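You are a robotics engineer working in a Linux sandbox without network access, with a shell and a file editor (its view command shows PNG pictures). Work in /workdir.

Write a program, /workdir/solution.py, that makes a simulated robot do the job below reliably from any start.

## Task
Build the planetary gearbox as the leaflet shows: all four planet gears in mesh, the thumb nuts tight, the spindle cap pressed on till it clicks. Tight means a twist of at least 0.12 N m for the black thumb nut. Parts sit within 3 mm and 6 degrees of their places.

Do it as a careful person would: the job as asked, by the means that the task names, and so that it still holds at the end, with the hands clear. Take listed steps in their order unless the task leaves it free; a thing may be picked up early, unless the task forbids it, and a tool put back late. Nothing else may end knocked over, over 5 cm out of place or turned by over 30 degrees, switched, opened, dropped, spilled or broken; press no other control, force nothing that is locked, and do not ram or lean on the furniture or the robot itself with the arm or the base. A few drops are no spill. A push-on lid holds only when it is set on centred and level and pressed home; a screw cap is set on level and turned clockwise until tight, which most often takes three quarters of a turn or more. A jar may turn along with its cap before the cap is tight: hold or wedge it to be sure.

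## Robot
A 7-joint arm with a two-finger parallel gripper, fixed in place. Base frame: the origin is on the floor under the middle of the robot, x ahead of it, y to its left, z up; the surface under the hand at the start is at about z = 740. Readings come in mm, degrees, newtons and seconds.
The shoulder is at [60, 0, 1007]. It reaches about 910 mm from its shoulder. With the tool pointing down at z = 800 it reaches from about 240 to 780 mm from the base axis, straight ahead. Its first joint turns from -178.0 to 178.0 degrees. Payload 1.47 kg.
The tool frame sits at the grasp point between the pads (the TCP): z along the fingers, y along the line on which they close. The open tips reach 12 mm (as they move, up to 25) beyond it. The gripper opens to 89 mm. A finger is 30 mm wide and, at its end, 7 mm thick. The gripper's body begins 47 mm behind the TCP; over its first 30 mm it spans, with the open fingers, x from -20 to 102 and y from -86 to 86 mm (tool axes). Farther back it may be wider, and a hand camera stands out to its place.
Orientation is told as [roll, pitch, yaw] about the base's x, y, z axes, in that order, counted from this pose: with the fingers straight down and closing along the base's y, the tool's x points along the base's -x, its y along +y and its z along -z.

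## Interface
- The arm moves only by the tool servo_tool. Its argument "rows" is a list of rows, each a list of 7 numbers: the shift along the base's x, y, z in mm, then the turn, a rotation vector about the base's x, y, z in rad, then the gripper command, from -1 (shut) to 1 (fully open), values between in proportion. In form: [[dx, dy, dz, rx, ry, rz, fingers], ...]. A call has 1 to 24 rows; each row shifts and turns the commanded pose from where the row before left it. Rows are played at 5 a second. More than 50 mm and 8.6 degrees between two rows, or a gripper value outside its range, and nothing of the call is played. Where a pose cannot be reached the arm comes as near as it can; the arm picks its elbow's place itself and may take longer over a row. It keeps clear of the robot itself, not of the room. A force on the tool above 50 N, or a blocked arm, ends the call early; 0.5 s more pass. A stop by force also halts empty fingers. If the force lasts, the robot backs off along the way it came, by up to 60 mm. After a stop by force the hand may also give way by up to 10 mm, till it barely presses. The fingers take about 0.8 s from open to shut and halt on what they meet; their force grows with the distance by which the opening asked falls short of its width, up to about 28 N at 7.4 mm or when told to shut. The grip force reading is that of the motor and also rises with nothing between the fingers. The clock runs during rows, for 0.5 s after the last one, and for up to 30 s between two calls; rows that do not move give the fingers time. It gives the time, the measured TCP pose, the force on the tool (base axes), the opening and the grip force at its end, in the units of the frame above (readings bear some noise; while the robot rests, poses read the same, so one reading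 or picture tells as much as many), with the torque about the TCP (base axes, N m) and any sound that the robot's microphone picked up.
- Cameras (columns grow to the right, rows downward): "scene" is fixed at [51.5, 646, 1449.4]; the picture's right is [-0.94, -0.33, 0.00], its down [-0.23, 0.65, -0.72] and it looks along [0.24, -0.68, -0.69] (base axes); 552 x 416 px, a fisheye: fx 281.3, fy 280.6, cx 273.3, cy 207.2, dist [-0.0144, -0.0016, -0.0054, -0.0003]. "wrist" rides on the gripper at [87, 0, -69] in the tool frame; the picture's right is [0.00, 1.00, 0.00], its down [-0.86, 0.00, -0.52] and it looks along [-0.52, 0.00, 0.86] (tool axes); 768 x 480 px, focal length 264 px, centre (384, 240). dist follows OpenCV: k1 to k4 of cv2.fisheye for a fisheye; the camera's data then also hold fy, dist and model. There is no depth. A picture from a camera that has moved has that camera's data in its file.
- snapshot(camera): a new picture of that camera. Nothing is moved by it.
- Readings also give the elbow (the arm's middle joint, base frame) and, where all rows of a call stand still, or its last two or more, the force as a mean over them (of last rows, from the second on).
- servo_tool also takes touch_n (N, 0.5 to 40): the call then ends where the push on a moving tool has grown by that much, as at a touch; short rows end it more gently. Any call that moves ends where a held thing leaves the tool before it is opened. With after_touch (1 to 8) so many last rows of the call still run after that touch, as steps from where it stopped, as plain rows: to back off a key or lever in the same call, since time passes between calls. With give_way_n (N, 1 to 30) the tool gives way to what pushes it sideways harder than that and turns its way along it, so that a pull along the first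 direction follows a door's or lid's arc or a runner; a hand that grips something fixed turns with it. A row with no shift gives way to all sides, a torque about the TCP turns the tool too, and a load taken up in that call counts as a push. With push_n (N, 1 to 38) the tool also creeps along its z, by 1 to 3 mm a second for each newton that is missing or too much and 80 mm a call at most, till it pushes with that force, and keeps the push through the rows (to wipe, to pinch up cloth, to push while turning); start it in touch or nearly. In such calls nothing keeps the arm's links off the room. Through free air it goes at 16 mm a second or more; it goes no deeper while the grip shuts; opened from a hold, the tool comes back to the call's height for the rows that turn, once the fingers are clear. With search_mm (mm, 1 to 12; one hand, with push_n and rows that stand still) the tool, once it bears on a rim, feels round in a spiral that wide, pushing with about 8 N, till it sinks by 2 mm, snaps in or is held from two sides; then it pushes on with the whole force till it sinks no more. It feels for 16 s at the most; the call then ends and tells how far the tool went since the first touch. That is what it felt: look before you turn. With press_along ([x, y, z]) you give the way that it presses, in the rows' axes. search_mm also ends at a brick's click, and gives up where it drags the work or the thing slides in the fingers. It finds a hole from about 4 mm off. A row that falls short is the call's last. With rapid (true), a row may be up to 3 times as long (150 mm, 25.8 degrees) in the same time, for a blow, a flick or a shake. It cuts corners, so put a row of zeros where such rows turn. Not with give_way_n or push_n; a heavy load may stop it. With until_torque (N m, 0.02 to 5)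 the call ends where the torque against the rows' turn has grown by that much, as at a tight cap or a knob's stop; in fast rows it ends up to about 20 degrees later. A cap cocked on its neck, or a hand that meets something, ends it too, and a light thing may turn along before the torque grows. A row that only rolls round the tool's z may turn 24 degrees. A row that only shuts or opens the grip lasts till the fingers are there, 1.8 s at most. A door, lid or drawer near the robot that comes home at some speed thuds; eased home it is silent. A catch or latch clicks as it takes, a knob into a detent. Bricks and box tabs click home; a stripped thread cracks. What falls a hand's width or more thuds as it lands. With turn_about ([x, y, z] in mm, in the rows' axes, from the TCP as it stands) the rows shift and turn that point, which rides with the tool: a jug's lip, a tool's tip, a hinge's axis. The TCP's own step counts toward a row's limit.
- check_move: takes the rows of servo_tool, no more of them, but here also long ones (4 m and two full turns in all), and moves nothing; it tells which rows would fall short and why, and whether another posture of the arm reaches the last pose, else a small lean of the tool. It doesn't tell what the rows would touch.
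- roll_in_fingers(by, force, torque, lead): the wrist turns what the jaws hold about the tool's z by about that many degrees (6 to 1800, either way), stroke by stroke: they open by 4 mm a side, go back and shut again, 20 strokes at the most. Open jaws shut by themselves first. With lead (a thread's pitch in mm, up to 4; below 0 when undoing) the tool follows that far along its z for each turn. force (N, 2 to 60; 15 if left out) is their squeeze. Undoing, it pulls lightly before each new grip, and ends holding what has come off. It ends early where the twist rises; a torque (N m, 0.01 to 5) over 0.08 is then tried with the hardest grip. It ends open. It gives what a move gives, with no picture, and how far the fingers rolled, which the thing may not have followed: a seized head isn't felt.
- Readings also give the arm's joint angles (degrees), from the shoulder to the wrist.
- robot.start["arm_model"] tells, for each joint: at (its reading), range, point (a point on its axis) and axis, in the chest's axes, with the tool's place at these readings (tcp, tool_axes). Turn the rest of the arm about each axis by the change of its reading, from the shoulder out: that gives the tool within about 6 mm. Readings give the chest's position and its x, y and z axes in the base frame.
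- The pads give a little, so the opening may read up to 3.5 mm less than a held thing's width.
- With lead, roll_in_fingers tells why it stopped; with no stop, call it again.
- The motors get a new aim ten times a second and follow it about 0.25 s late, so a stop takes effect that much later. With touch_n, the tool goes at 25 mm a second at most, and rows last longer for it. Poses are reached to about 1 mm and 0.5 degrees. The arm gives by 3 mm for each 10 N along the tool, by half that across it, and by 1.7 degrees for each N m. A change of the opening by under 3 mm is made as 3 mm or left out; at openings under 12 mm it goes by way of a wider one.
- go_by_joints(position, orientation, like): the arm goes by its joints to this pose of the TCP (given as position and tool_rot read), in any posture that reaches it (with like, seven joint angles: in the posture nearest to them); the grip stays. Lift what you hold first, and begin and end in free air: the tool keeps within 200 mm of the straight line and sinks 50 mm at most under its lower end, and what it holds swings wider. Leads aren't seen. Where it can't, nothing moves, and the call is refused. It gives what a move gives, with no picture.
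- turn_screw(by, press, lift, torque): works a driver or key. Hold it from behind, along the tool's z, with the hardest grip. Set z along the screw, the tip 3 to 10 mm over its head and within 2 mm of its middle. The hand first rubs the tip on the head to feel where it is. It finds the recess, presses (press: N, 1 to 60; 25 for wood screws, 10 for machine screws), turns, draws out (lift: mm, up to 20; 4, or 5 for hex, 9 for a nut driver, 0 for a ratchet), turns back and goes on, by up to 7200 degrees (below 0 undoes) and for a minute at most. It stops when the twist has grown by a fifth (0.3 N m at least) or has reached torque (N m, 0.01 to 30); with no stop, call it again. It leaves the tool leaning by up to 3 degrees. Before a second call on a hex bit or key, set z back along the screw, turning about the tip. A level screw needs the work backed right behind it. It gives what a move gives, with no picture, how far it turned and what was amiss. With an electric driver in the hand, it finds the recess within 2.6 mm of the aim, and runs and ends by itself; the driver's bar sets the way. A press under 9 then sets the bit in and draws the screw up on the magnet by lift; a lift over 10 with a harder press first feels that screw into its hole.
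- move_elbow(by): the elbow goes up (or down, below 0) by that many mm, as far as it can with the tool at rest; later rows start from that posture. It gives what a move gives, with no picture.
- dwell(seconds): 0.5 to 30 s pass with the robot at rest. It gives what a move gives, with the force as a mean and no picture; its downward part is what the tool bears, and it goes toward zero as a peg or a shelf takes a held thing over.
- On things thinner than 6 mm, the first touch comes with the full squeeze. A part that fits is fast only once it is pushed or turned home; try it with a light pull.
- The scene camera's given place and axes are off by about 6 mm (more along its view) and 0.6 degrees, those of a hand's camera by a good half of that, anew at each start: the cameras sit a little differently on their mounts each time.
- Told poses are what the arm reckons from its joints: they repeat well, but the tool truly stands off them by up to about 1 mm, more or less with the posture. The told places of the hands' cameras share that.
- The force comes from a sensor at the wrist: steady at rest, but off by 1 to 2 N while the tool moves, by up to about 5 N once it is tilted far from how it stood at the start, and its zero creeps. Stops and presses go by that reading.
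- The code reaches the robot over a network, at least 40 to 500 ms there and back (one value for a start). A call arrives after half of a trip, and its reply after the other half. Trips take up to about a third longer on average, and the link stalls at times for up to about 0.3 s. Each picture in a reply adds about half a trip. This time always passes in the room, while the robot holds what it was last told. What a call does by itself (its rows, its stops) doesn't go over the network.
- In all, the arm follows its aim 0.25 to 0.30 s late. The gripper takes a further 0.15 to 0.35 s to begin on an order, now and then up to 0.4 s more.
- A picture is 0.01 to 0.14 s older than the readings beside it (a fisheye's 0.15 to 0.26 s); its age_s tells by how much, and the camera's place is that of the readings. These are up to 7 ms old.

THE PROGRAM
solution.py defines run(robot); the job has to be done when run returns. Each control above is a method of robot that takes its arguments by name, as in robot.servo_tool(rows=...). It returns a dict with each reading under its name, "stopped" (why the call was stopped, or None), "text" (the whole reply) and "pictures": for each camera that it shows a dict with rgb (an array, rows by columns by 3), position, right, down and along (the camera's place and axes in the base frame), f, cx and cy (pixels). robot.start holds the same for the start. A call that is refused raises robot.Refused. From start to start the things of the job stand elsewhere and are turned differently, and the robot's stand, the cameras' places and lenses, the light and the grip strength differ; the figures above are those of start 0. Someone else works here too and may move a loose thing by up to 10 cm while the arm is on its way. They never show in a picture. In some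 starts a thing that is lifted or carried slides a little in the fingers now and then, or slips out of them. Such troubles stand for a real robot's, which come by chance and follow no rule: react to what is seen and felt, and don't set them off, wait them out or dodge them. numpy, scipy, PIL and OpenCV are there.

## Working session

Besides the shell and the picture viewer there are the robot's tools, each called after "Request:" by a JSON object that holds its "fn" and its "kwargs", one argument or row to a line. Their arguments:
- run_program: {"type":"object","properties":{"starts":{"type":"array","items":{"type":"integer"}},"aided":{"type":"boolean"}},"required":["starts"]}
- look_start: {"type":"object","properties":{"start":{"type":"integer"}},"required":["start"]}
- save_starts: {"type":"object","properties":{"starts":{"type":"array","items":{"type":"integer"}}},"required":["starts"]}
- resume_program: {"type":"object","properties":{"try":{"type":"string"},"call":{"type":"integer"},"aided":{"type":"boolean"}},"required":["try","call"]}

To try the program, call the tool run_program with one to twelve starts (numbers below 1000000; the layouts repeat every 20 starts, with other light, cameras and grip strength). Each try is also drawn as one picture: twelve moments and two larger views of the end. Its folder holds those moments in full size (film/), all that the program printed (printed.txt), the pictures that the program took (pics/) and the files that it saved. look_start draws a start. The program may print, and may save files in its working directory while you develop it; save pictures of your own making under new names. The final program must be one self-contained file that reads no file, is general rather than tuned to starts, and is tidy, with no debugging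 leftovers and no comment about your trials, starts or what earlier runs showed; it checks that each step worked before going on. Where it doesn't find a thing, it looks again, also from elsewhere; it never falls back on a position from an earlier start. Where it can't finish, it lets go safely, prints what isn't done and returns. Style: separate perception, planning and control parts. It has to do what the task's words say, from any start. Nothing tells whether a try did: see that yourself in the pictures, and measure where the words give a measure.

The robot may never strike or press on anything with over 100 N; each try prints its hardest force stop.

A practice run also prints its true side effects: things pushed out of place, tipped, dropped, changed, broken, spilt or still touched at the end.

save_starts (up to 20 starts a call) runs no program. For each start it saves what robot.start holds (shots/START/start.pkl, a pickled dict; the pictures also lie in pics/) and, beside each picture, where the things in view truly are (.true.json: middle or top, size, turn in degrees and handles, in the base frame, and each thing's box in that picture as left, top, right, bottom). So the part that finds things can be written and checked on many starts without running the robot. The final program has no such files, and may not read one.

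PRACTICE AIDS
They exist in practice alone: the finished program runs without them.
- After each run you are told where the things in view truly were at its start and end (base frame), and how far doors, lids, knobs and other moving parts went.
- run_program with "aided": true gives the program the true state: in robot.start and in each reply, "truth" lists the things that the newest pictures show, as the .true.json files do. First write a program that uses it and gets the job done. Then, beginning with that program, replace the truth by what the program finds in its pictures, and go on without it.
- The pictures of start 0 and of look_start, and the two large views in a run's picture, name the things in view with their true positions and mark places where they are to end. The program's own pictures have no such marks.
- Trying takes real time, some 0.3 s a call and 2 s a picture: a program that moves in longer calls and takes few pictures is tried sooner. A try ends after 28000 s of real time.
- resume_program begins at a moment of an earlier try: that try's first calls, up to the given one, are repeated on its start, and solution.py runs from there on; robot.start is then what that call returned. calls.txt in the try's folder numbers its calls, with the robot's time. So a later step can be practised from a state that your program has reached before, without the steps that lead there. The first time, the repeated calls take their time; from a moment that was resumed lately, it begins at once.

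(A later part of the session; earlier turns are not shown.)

View /workdir/tmp/a.png

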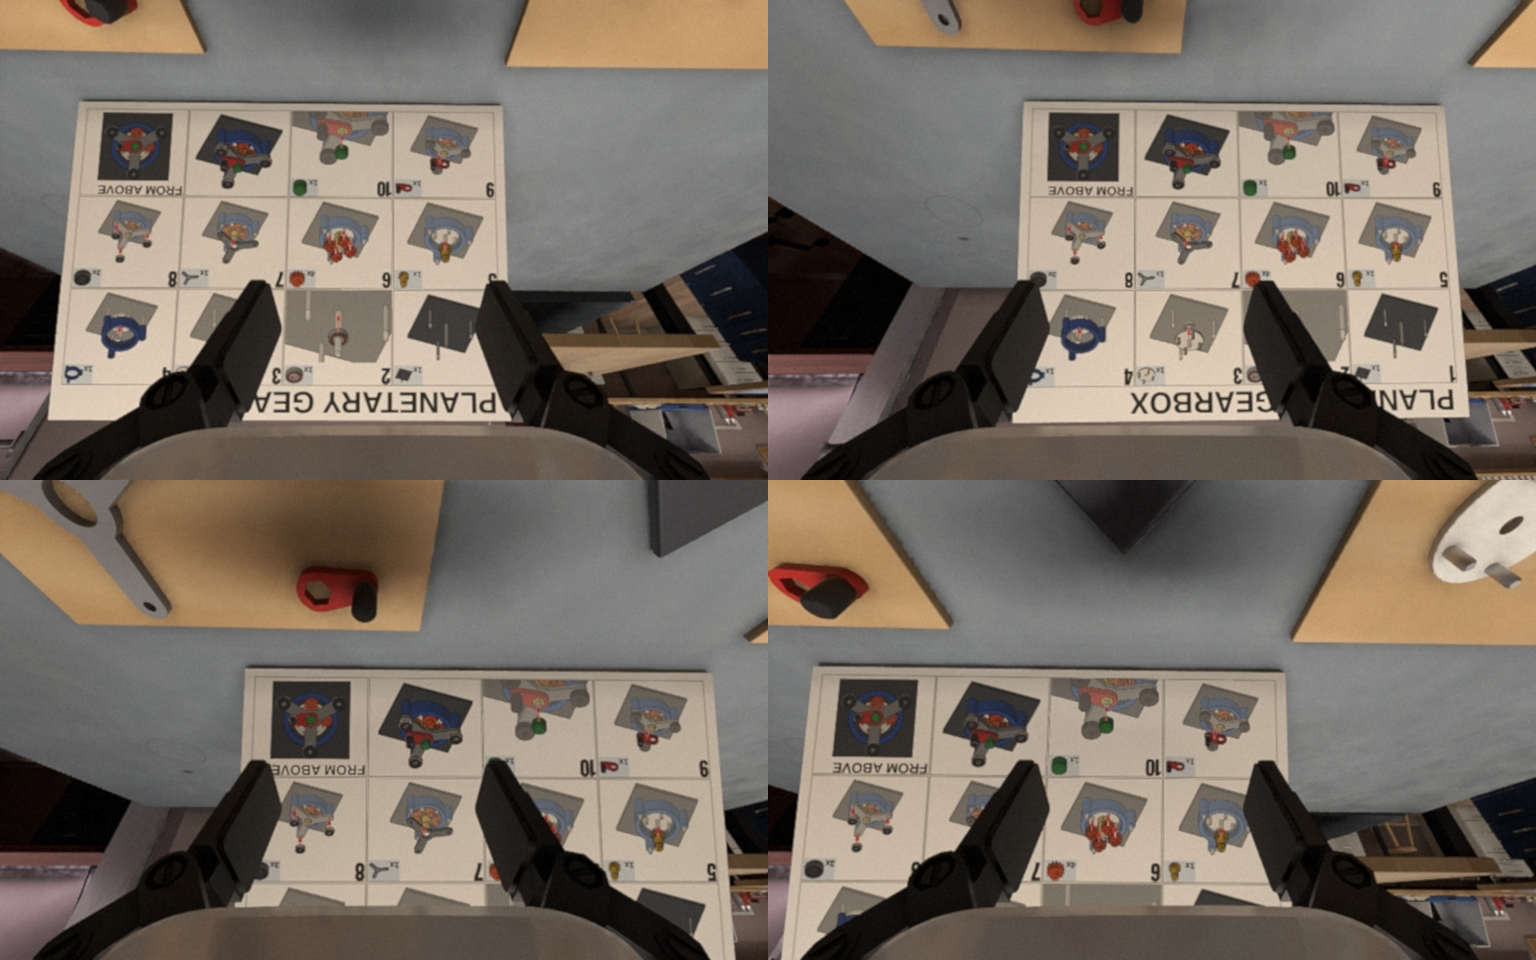

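View /workdir/runs/002_start15/film.png

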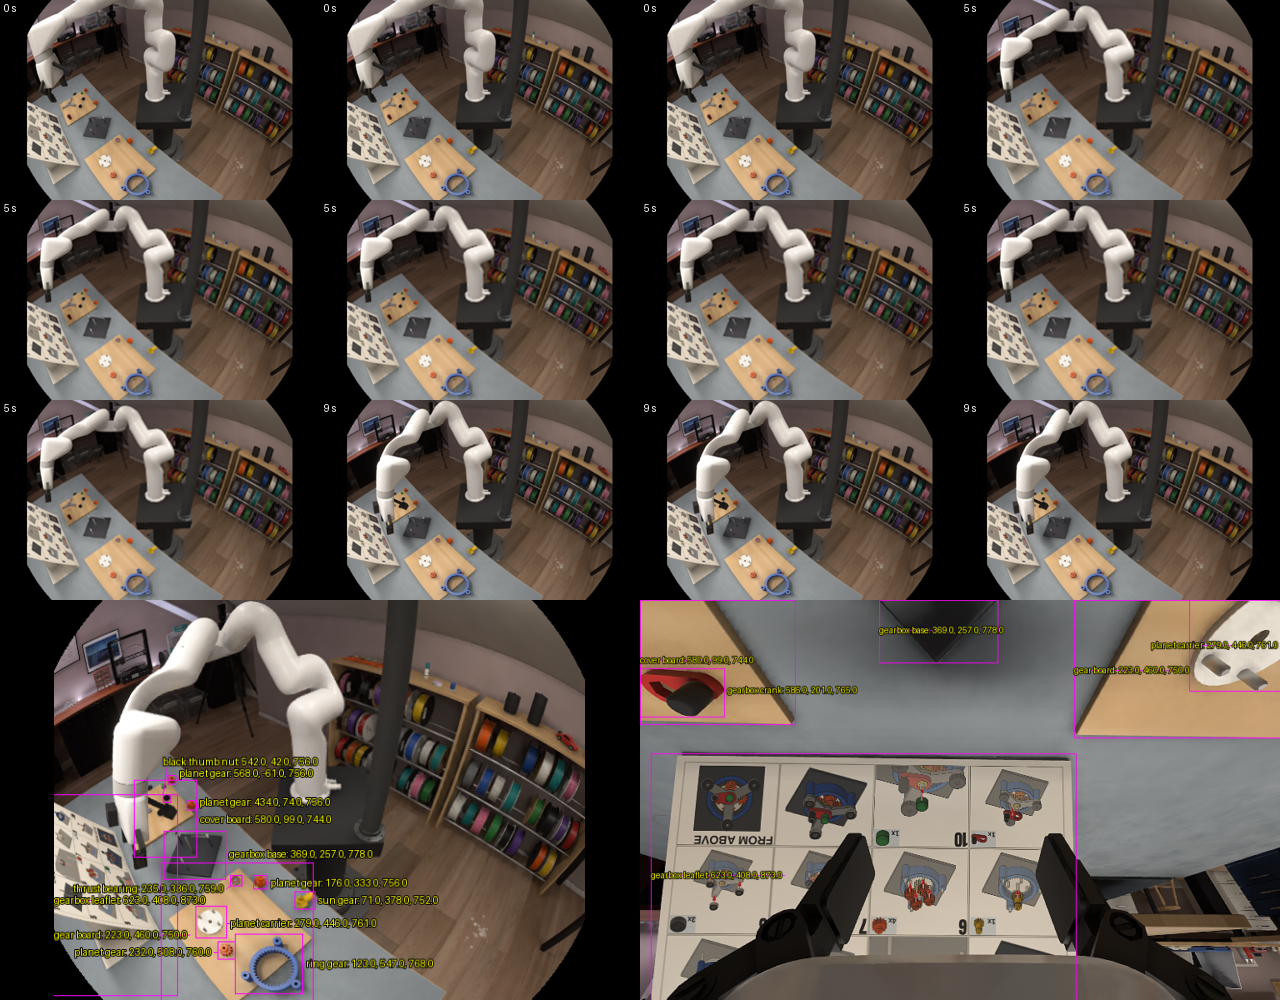

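```bash
cd /workdir; python3 -c "
import cv2,glob,numpy as np
a=cv2.imread('runs/002_start15/pics/007_wrist.png')[95:425,240:710][::-1,::-1]
b=cv2.imread('runs/002_start15/pics/011_wrist.png')[185:420,30:530][::-1,::-1]
a=cv2.resize(a,None,fx=3.2,fy=3.2,interpolation=cv2.INTER_CUBIC)
b=cv2.resize(b,(a.shape[1],int(b.shape[0]*a.shape[1]/b.shape[1])),interpolation=cv2.INTER_CUBIC)
cv2.imwrite('tmp/a.png',np.vstack([a,b]))
"
```

```text
(no output)
```

View /workdir/tmp/a.png

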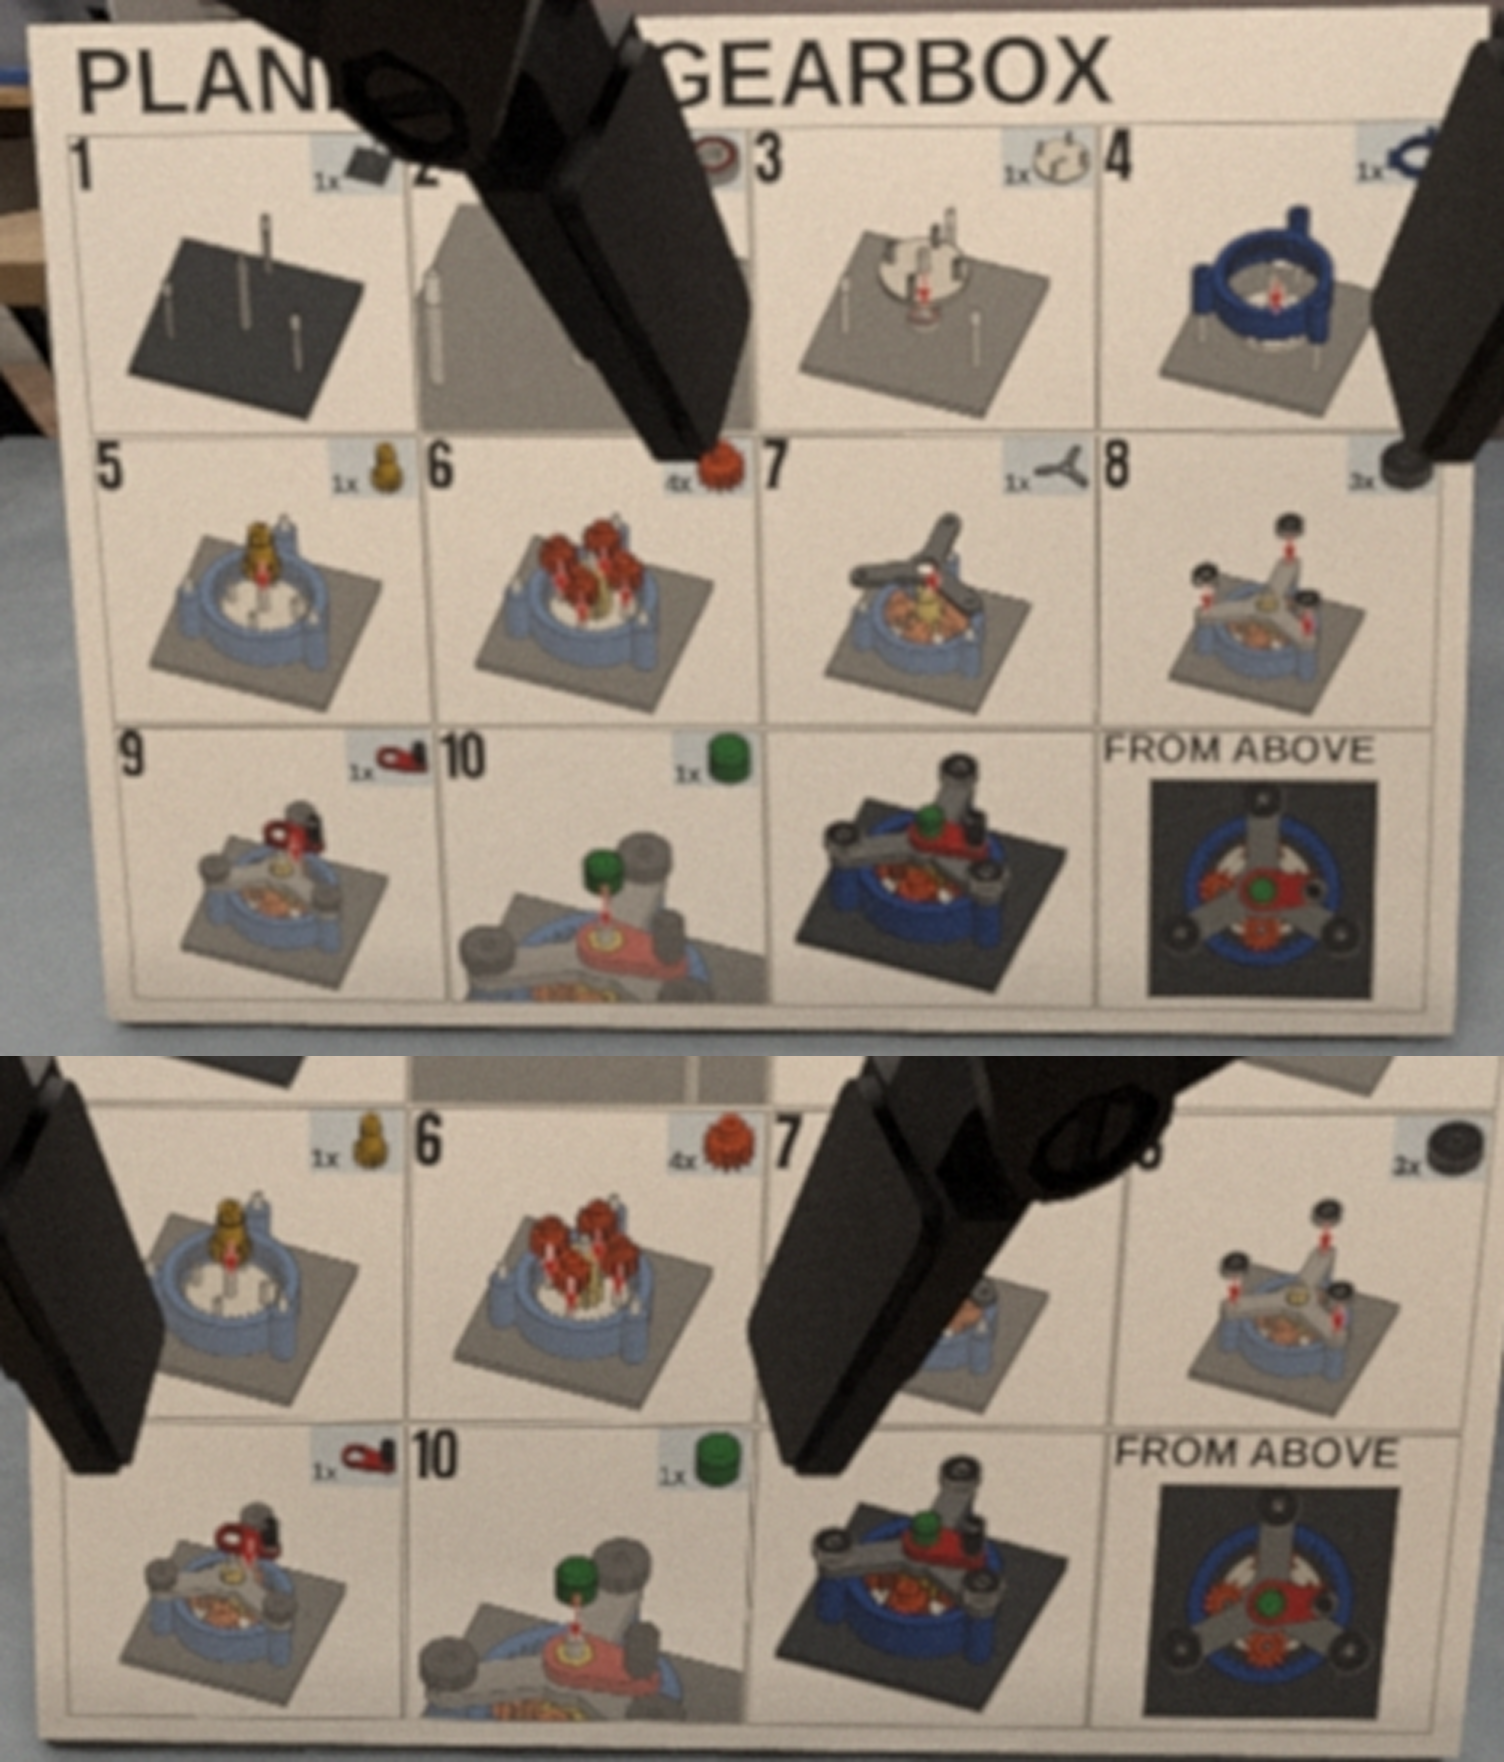

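```bash
cd /workdir; cat > solution.py <<'EOF'
import numpy as np, pickle, time
from scipy.spatial.transform import Rotation as Rot
R0=np.diag([-1.,1,-1])
def pose(r):
    return np.array(r['position'],float), Rot.from_euler('xyz',r['tool_rot'],degrees=True).as_matrix()@R0
class A:
    def __init__(s,robot):
        s.r=robot; s.last=robot.start; s.g=1; s.log=[]
    def go(s,p,R,g=None,**kw):
        if g is not None: s.g=g
        p0,Ra=pose(s.last)
        d=np.array(p)-p0; w=Rot.from_matrix(R@Ra.T).as_rotvec()
        n=int(max(1,np.ceil(np.linalg.norm(d)/40),np.ceil(np.degrees(np.linalg.norm(w))/8)))
        rows=[list(d/n)+list(w/n)+[s.g]]*n+[[0]*6+[s.g]]*2
        while rows:
            s.last=s.r.servo_tool(rows=rows[:24],**kw); rows=rows[24:]
        print(np.round(p),s.last['position'],s.last['tool_rot'],s.last['joint angles'],s.last['stopped'])
    def snap(s,tag):
        r=s.r.snapshot(camera='wrist')
        s.log.append(dict(tag=tag,pic=r['pictures']['wrist'],pose=pose(s.last),truth=r.get('truth'),keys=list(r)))
def Rt(yaw,pitch=0):
    return Rot.from_euler('z',yaw,degrees=True).as_matrix()@Rot.from_euler('y',pitch,degrees=True).as_matrix()@R0
def run(robot):
    a=A(robot)
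    T={'base':[403,269,778],'bearing':[221,314,759],'carrier':[286,367,761],'ring':[140,526,768],'sun':[172,357,770],'planet':[123,396,760],
       'bracket':[667,108,753],'crank':[591,167,765],'nut':[515,26,756],'cap':[623,-20,756]}
    print(robot.start['truth'])
    for name,c in T.items():
        c=np.array(c,float)
        az=np.degrees(np.arctan2(c[1],c[0]))
        zt={'base':835,'ring':808,'sun':810,'bearing':800,'planet':808,'crank':800}.get(name,795)
        for dy,off in [(0,87),(0,10),(60,40),(-60,40)]:
            R=Rt(az+dy)
            p=c-R[:,0]*off; p[2]=zt
            q=pose(a.last)[0]
            if np.linalg.norm(q[:2]-p[:2])>110:
                a.go([q[0],q[1],850],pose(a.last)[1]); a.go([p[0],p[1],850],R)
            a.go(p,R)
            a.snap(name)
    pickle.dump(a.log,open('log.pkl','wb'))
    print(a.log[-1]['keys'])
EOF
```

```text
(no output)
```

Request:
{"fn": "run_program", "kwargs": {
  "starts": [5],
  "aided": true
}}

```text
start 5: the program ran to its end; ended at 140 s after 96 calls; force stops 0; side effects: none; picture: runs/003_start5/film.png
truly, at the start (base frame, mm): gearbox base middle [403.0, 269.0, 778.0], turned -15.0 degrees; thrust bearing middle [221.0, 314.0, 759.0], turned -40.0 degrees; planet carrier middle [286.0, 367.0, 761.0], turned 157.0 degrees; ring gear middle [140.0, 526.0, 768.0], turned -74.0 degrees; sun gear middle [172.0, 357.0, 770.0], turned -40.0 degrees; planet gear middle [75.0, 436.0, 760.0], turned -40.0 degrees; planet gear middle [123.0, 396.0, 760.0], turned -40.0 degrees; planet gear middle [579.0, 64.0, 760.0], turned -66.0 degrees; planet gear middle [642.0, 29.0, 760.0], turned -103.0 degrees; top bracket middle [667.0, 108.0, 753.0], turned -34.0 degrees; gearbox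 crank middle [591.0, 167.0, 765.0], turned -75.0 degrees; black thumb nut middle [459.0, 61.0, 756.0], turned 12.0 degrees; black thumb nut middle [515.0, 26.0, 756.0], turned -52.0 degrees; black thumb nut middle [571.0, 15.0, 756.0], turned -34.0 degrees; spindle cap middle [623.0, -20.0, 756.0], turned -34.0 degrees; gear board middle [199.0, 436.0, 750.0], turned -40.0 degrees
truly, at the end (base frame, mm): gearbox base middle [403.0, 269.0, 778.0], turned -15.0 degrees; thrust bearing middle [221.0, 314.0, 759.0], turned -40.0 degrees; planet carrier middle [286.0, 367.0, 761.0], turned 157.0 degrees; ring gear middle [140.0, 526.0, 768.0], turned -74.0 degrees; sun gear middle [153.0, 359.0, 770.0], turned -48.0 degrees; planet gear middle [75.0, 436.0, 760.0], turned -40.0 degrees; planet gear middle [123.0, 396.0, 760.0], turned -40.0 degrees; planet gear middle [579.0, 64.0, 760.0], turned -66.0 degrees; planet gear middle [642.0, 29.0, 760.0], turned -103.0 degrees; top bracket middle [667.0, 108.0, 753.0], turned -34.0 degrees; gearbox crank middle [591.0, 167.0, 765.0], turned -75.0 degrees; black thumb nut middle [459.0, 61.0, 756.0], turned 12.0 degrees; black thumb nut middle [515.0, 26.0, 756.0], turned -52.0 degrees; black thumb nut middle [571.0, 15.0, 756.0], turned -34.0 degrees; spindle cap middle [623.0, -20.0, 756.0], turned -34.0 degrees; cover board middle [594.0, 99.0, 744.0], turned -34.0 degrees
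0.1, 13.4] [-4.1, 88.0, 97.2, 131.6, -83.6, 94.3, -65.6] None
[161. 406. 850.] [160.4, 406.1, 849.9] [-0.3, -0.1, 13.5] [-3.4, 85.8, 102.8, 130.1, -78.5, 97.3, -65.6] None
[753. 122. 850.] [754.2, 122.1, 850.5] [0.1, -0.3, 9.4] [-13.3, 84.7, 98.9, 42.8, -92.9, 99.6, -159.8] None
[753. 122. 795.] [752.6, 122.4, 794.5] [-0.2, 0.1, 9.0] [-15.6, 88.9, 95.3, 47.2, -93.0, 94.8, -157.5] None
[677. 110. 795.] [676.6, 109.3, 794.6] [0.3, 0.1, 9.3] [-36.0, 92.6, 98.1, 81.3, -93.6, 97.6, -144.4] None
[681. 145. 795.] [679.6, 128.7, 795.1] [0.2, 0.1, 41.0] [-33.0, 91.9, 97.6, 79.0, -93.1, 97.1, -175.3] None
[692.  77. 795.] [692.3, 76.8, 794.9] [0.0, 0.1, -50.7] [-36.9, 92.3, 98.2, 77.8, -93.9, 97.5, -88.9] None
[692.  77. 850.] [693.0, 77.1, 850.4] [-0.2, -0.1, -50.7] [-35.3, 88.4, 102.3, 75.3, -91.7, 102.5, -89.3] None
[675. 191. 850.] [674.2, 190.5, 849.9] [-0.1, 0.0, 15.7] [-24.1, 87.7, 101.4, 73.5, -91.1, 101.6, -146.1] None
[675. 191. 800.] [675.1, 190.5, 800.3] [-0.1, 0.0, 15.6] [-25.0, 91.9, 98.7, 75.3, -94.2, 98.0, -145.8] None
[601. 170. 800.] [600.2, 170.0, 800.0] [0.2, -0.1, 16.1] [-39.4, 94.0, 98.9, 98.8, -92.6, 99.1, -137.3] None
[601. 206. 800.] [601.1, 193.2, 800.0] [0.2, 0.1, 55.7] [-36.0, 90.6, 96.2, 96.2, -89.7, 96.4, -175.4] None
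[620. 139. 800.] [619.9, 138.4, 800.0] [0.0, 0.0, -44.3] [-41.4, 90.9, 96.4, 95.8, -90.2, 96.5, -81.4] None
[602.  30. 795.] [601.4, 30.9, 794.8] [0.0, -0.1, 2.7] [-57.8, 92.1, 96.4, 104.9, -90.5, 96.7, -135.8] None
[525.  27. 795.] [524.8, 26.5, 795.4] [0.0, -0.1, 2.7] [-69.6, 93.3, 96.8, 122.4, -89.2, 97.5, -130.1] None
[533.  62. 795.] [531.8, 53.9, 795.4] [0.0, 0.2, 50.4] [-64.8, 92.9, 96.7, 120.2, -89.2, 97.5, -175.1] None
[537.  -8. 795.] [537.4, -7.8, 795.3] [0.0, 0.1, -56.9] [-72.0, 93.2, 96.8, 119.7, -89.4, 97.5, -75.5] None
[537.  -8. 850.] [537.3, -7.3, 849.7] [-0.1, 0.1, -56.9] [-70.6, 89.8, 103.1, 117.8, -83.6, 101.5, -75.3] None
[710. -23. 850.] [710.6, -23.1, 850.1] [0.0, 0.1, -2.0] [-41.7, 85.5, 98.7, 70.2, -88.6, 99.8, -149.0] None
[710. -23. 795.] [709.9, -22.7, 794.8] [0.0, -0.4, -2.0] [-43.6, 90.5, 96.1, 73.8, -92.4, 95.3, -148.0] None
[633. -20. 795.] [632.4, -20.3, 795.0] [-0.1, 0.2, -1.5] [-57.7, 92.1, 96.8, 96.7, -91.2, 97.2, -139.8] None
[644.  14. 795.] [640.3, 0.9, 795.1] [0.1, 0.0, 35.6] [-54.8, 90.2, 95.2, 94.9, -89.6, 95.2, -175.4] None
[642. -55. 795.] [641.3, -54.9, 795.0] [0.0, -0.1, -61.9] [-59.7, 89.6, 94.7, 94.0, -89.3, 94.6, -83.7] None
['stopped', 'text', 'taken', 'truth', 'pictures']
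```

```bash
ls /workdir/runs/*
```

```text
/workdir/runs/002_start15:
calls.txt
film
film.png
pics
printed.txt
solution.py

/workdir/runs/003_start5:
calls.txt
film
film.png
log.pkl
pics
printed.txt
solution.py
```

```bash
cd /workdir; ls -la --time-style=full-iso runs/003_start5 runs/003_start5/pics | head -20; head -30 runs/003_start5/printed.txt | cut -c1-200; cat > tools.py <<'EOF'
import numpy as np, cv2, pickle
def proj(pic,P):
    d=np.asarray(P,float)-pic['position']
    z=d@pic['along']
    return np.stack([pic['cx']+pic['f']*(d@pic['right'])/z, pic['cy']+pic['f']*(d@pic['down'])/z],-1)
def virt(pic,c,half,n=380):
    """virtual camera looking at c, up = world z"""
    c=np.asarray(c,float); a=c-pic['position']; D=np.linalg.norm(a); a/=D
    r=np.cross(a,[0,0,1]); 
    if np.linalg.norm(r)<0.25: r=-pic['right']+a*(a@pic['right'])
    r/=np.linalg.norm(r); d=np.cross(a,r)
    u=np.linspace(-half,half,n); U,V=np.meshgrid(u,u)
    P=c+U[...,None]*r+V[...,None]*d
    q=proj(pic,P).astype(np.float32)-0.5
    return cv2.remap(np.ascontiguousarray(pic['rgb'][:,:,::-1]),q[...,0],q[...,1],cv2.INTER_CUBIC)
def gam(im,g=0.7):
    return (255*(im/255.)**g).astype(np.uint8)
def grid(ims,n):
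    ims=list(ims)
    while len(ims)%n: ims.append(ims[0]*0)
    return np.vstack([np.hstack(ims[i:i+n]) for i in range(0,len(ims),n)])
EOF
python3 -c "
from tools import *
L=pickle.load(open('runs/003_start5/log.pkl','rb'))
T={'base':([403,269,778],95),'bearing':([221,314,759],22),'carrier':([286,367,761],40),'ring':([140,526,768],70),'sun':([153,359,770],30),'planet':([123,396,760],22),
       'bracket':([667,108,753],75),'crank':([591,167,765],35),'nut':([515,26,756],20),'cap':([623,-20,756],18)}
ims=[gam(virt(l['pic'],*T[l['tag']])) for l in L]
cv2.imwrite('tmp/a.png',grid(ims[:20],4));cv2.imwrite('tmp/b.png',grid(ims[20:],4))
"
```

```text
runs/003_start5:
total 44712
drwxr-xr-x 4 agent agent     4096 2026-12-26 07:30:08.407525500 +0000 .
drwxr-xr-x 4 agent agent     4096 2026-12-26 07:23:21.891510643 +0000 ..
-rw-r--r-- 1 agent agent     1951 1970-01-01 00:00:00.000000000 +0000 calls.txt
drwxr-xr-x 2 agent agent     4096 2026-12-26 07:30:08.399525500 +0000 film
-rw-r--r-- 1 agent agent  1392067 1970-01-01 00:00:00.000000000 +0000 film.png
-rw-r--r-- 1 agent agent 44353020 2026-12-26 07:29:24.715523904 +0000 log.pkl
drwxr-xr-x 2 agent agent     4096 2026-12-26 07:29:24.654465056 +0000 pics
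-rw-r--r-- 1 agent agent     8425 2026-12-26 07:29:24.715523904 +0000 printed.txt
-rw-r--r-- 1 agent agent     2021 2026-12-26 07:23:21.896812828 +0000 solution.py

runs/003_start5/pics:
total 17860
drwxr-xr-x 2 agent agent   4096 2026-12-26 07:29:24.654465056 +0000 .
drwxr-xr-x 4 agent agent   4096 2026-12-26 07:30:08.407525500 +0000 ..
-rw-r--r-- 1 agent agent    271 1970-01-01 00:00:00.000000000 +0000 000_scene.json
-rw-r--r-- 1 agent agent 311053 1970-01-01 00:00:00.000000000 +0000 000_scene.png
-rw-r--r-- 1 agent agent    190 1970-01-01 00:00:00.000000000 +0000 000_wrist.json
-rw-r--r-- 1 agent agent 473127 1970-01-01 00:00:00.000000000 +0000 000_wrist.png
[{'name': 'gearbox base', 'centre': [403.0, 269.0, 778.0], 'size': [132.0, 132.0, 76.0], 'yaw': -15.0, 'tilt': 0, 'foot_top_z': [740.0, 816.0]}, {'name': 'thrust bearing', 'centre': [221.0, 314.0, 759
[ 71. 440. 850.] [71.2, 439.7, 850.0] [0.0, 0.0, 0.0] [86.5, 4.3, 2.1, 132.9, -0.2, 42.8, -91.3] None
[475. 317. 850.] [475.2, 318.0, 850.0] [0.1, -0.1, 33.9] [34.1, 18.0, 3.6, 114.2, -1.4, 47.6, -175.5] None
[475. 317. 835.] [474.5, 317.3, 834.4] [-0.1, 0.2, 33.4] [34.1, 19.6, 3.5, 114.7, -1.8, 45.9, -174.7] None
[411. 275. 835.] [411.5, 274.1, 834.9] [-0.1, 0.0, 33.9] [33.3, 7.1, 4.7, 132.3, -1.0, 40.6, -175.2] None
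[400. 309. 835.] [403.1, 305.0, 836.1] [-0.2, -0.4, 87.1] [-31.0, 93.9, 103.2, 122.8, -86.3, 102.8, -175.4] None
[439. 251. 835.] [438.3, 251.6, 834.4] [0.2, 0.4, -26.1] [-40.1, 92.3, 102.2, 123.5, -84.8, 101.1, -70.1] None
[438. 252. 850.] [438.2, 251.2, 849.8] [0.2, 0.4, -26.1] [-39.7, 90.9, 103.9, 122.8, -82.9, 101.8, -70.1] None
[271. 385. 850.] [270.8, 385.7, 849.8] [0.1, -0.1, 54.6] [-14.2, 90.6, 104.0, 125.9, -82.1, 101.5, -122.1] None
[271. 385. 800.] [270.6, 385.0, 799.2] [0.2, 0.0, 55.0] [-15.6, 93.8, 97.5, 127.8, -88.2, 98.1, -122.8] None
[227. 322. 800.] [227.4, 321.8, 800.4] [0.2, 0.0, 55.0] [-26.2, 95.2, 98.3, 143.1, -86.4, 99.0, -118.2] None
[204. 350. 800.] [204.2, 350.6, 800.5] [-0.3, 0.0, 114.7] [-18.3, 94.7, 98.2, 140.1, -87.1, 98.9, -173.0] None
[261. 310. 800.] [260.8, 310.2, 800.3] [-0.1, 0.0, -5.0] [-30.4, 94.3, 98.1, 141.7, -86.3, 98.5, -63.7] None
[261. 310. 850.] [260.1, 310.5, 850.2] [-0.1, 0.0, -5.0] [-28.7, 91.7, 106.1, 139.6, -78.7, 101.8, -63.2] None
[339. 436. 850.] [340.3, 435.1, 850.7] [0.0, 0.0, 51.8] [-6.4, 89.3, 102.6, 108.7, -85.2, 101.7, -128.9] None
[339. 436. 795.] [338.8, 436.0, 794.7] [0.0, 0.1, 52.3] [-7.3, 93.4, 97.1, 110.6, -90.7, 97.9, -129.3] None
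[292. 375. 795.] [292.4, 374.7, 794.3] [0.0, 0.0, 51.8] [-18.3, 94.8, 97.2, 127.5, -89.4, 98.7, -122.7] None
[271. 404. 795.] [271.6, 401.5, 794.7] [0.0, 0.3, 107.6] [-12.6, 89.1, 94.9, 124.7, -86.5, 93.8, -175.4] None
[326. 361. 795.] [325.4, 360.9, 794.9] [-0.1, 0.1, -7.8] [-22.4, 87.2, 94.1, 126.0, -85.1, 91.7, -68.4] None
[325. 361. 850.] [325.1, 361.0, 850.1] [-0.1, 0.1, -7.8] [-21.8, 84.0, 101.1, 124.2, -78.6, 95.8, -68.7] None
[162. 610. 850.] [162.3, 609.6, 850.0] [0.0, -0.2, 74.9] [32.9, 82.4, 95.2, 82.3, -83.2, 96.0, -139.0] None
[162. 610. 808.] [162.8, 610.0, 807.7] [-0.1, 0.0, 75.4] [32.6, 85.6, 92.5, 83.5, -86.0, 93.1, -139.1] None
[143. 536. 808.] [142.4, 535.3, 808.2] [-0.1, 0.1, 74.9] [19.9, 86.0, 94.1, 104.6, -85.1, 93.0, -130.1] None
[112. 554. 808.] [118.4, 550.2, 808.3] [0.3, 0.0, 121.9] [25.2, 92.8, 99.0, 101.5, -90.7, 99.3, -175.4] None
[179. 536. 808.] [179.2, 536.3, 807.9] [0.0, 0.0, 15.0] [18.1, 93.5, 99.4, 102.8, -91.4, 99.9, -74.5] None
[210. 435. 810.] [209.6, 435.7, 810.1] [-0.1, -0.1, 64.0] [-1.8, 95.9, 100.2, 123.1, -89.5, 101.7, -123.1] None
[176. 366. 810.] [176.4, 366.4, 810.3] [0.1, 0.0, 64.5] [-11.9, 97.9, 100.7, 138.6, -87.3, 102.9, -118.2] None
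[149. 390. 810.] [149.8, 390.5, 810.0] [0.2, 0.2, 124.4] [-4.4, 97.7, 100.7, 135.1, -87.7, 103.2, -174.2] None
[212. 360. 810.] [211.7, 360.0, 810.3] [-0.2, 0.0, 4.4] [-16.0, 97.2, 100.6, 137.1, -87.1, 102.6, -63.5] None
[212. 360. 850.] [211.8, 359.4, 849.7] [-0.2, 0.0, 4.4] [-14.4, 94.9, 106.5, 135.4, -81.5, 105.2, -63.0] None
```

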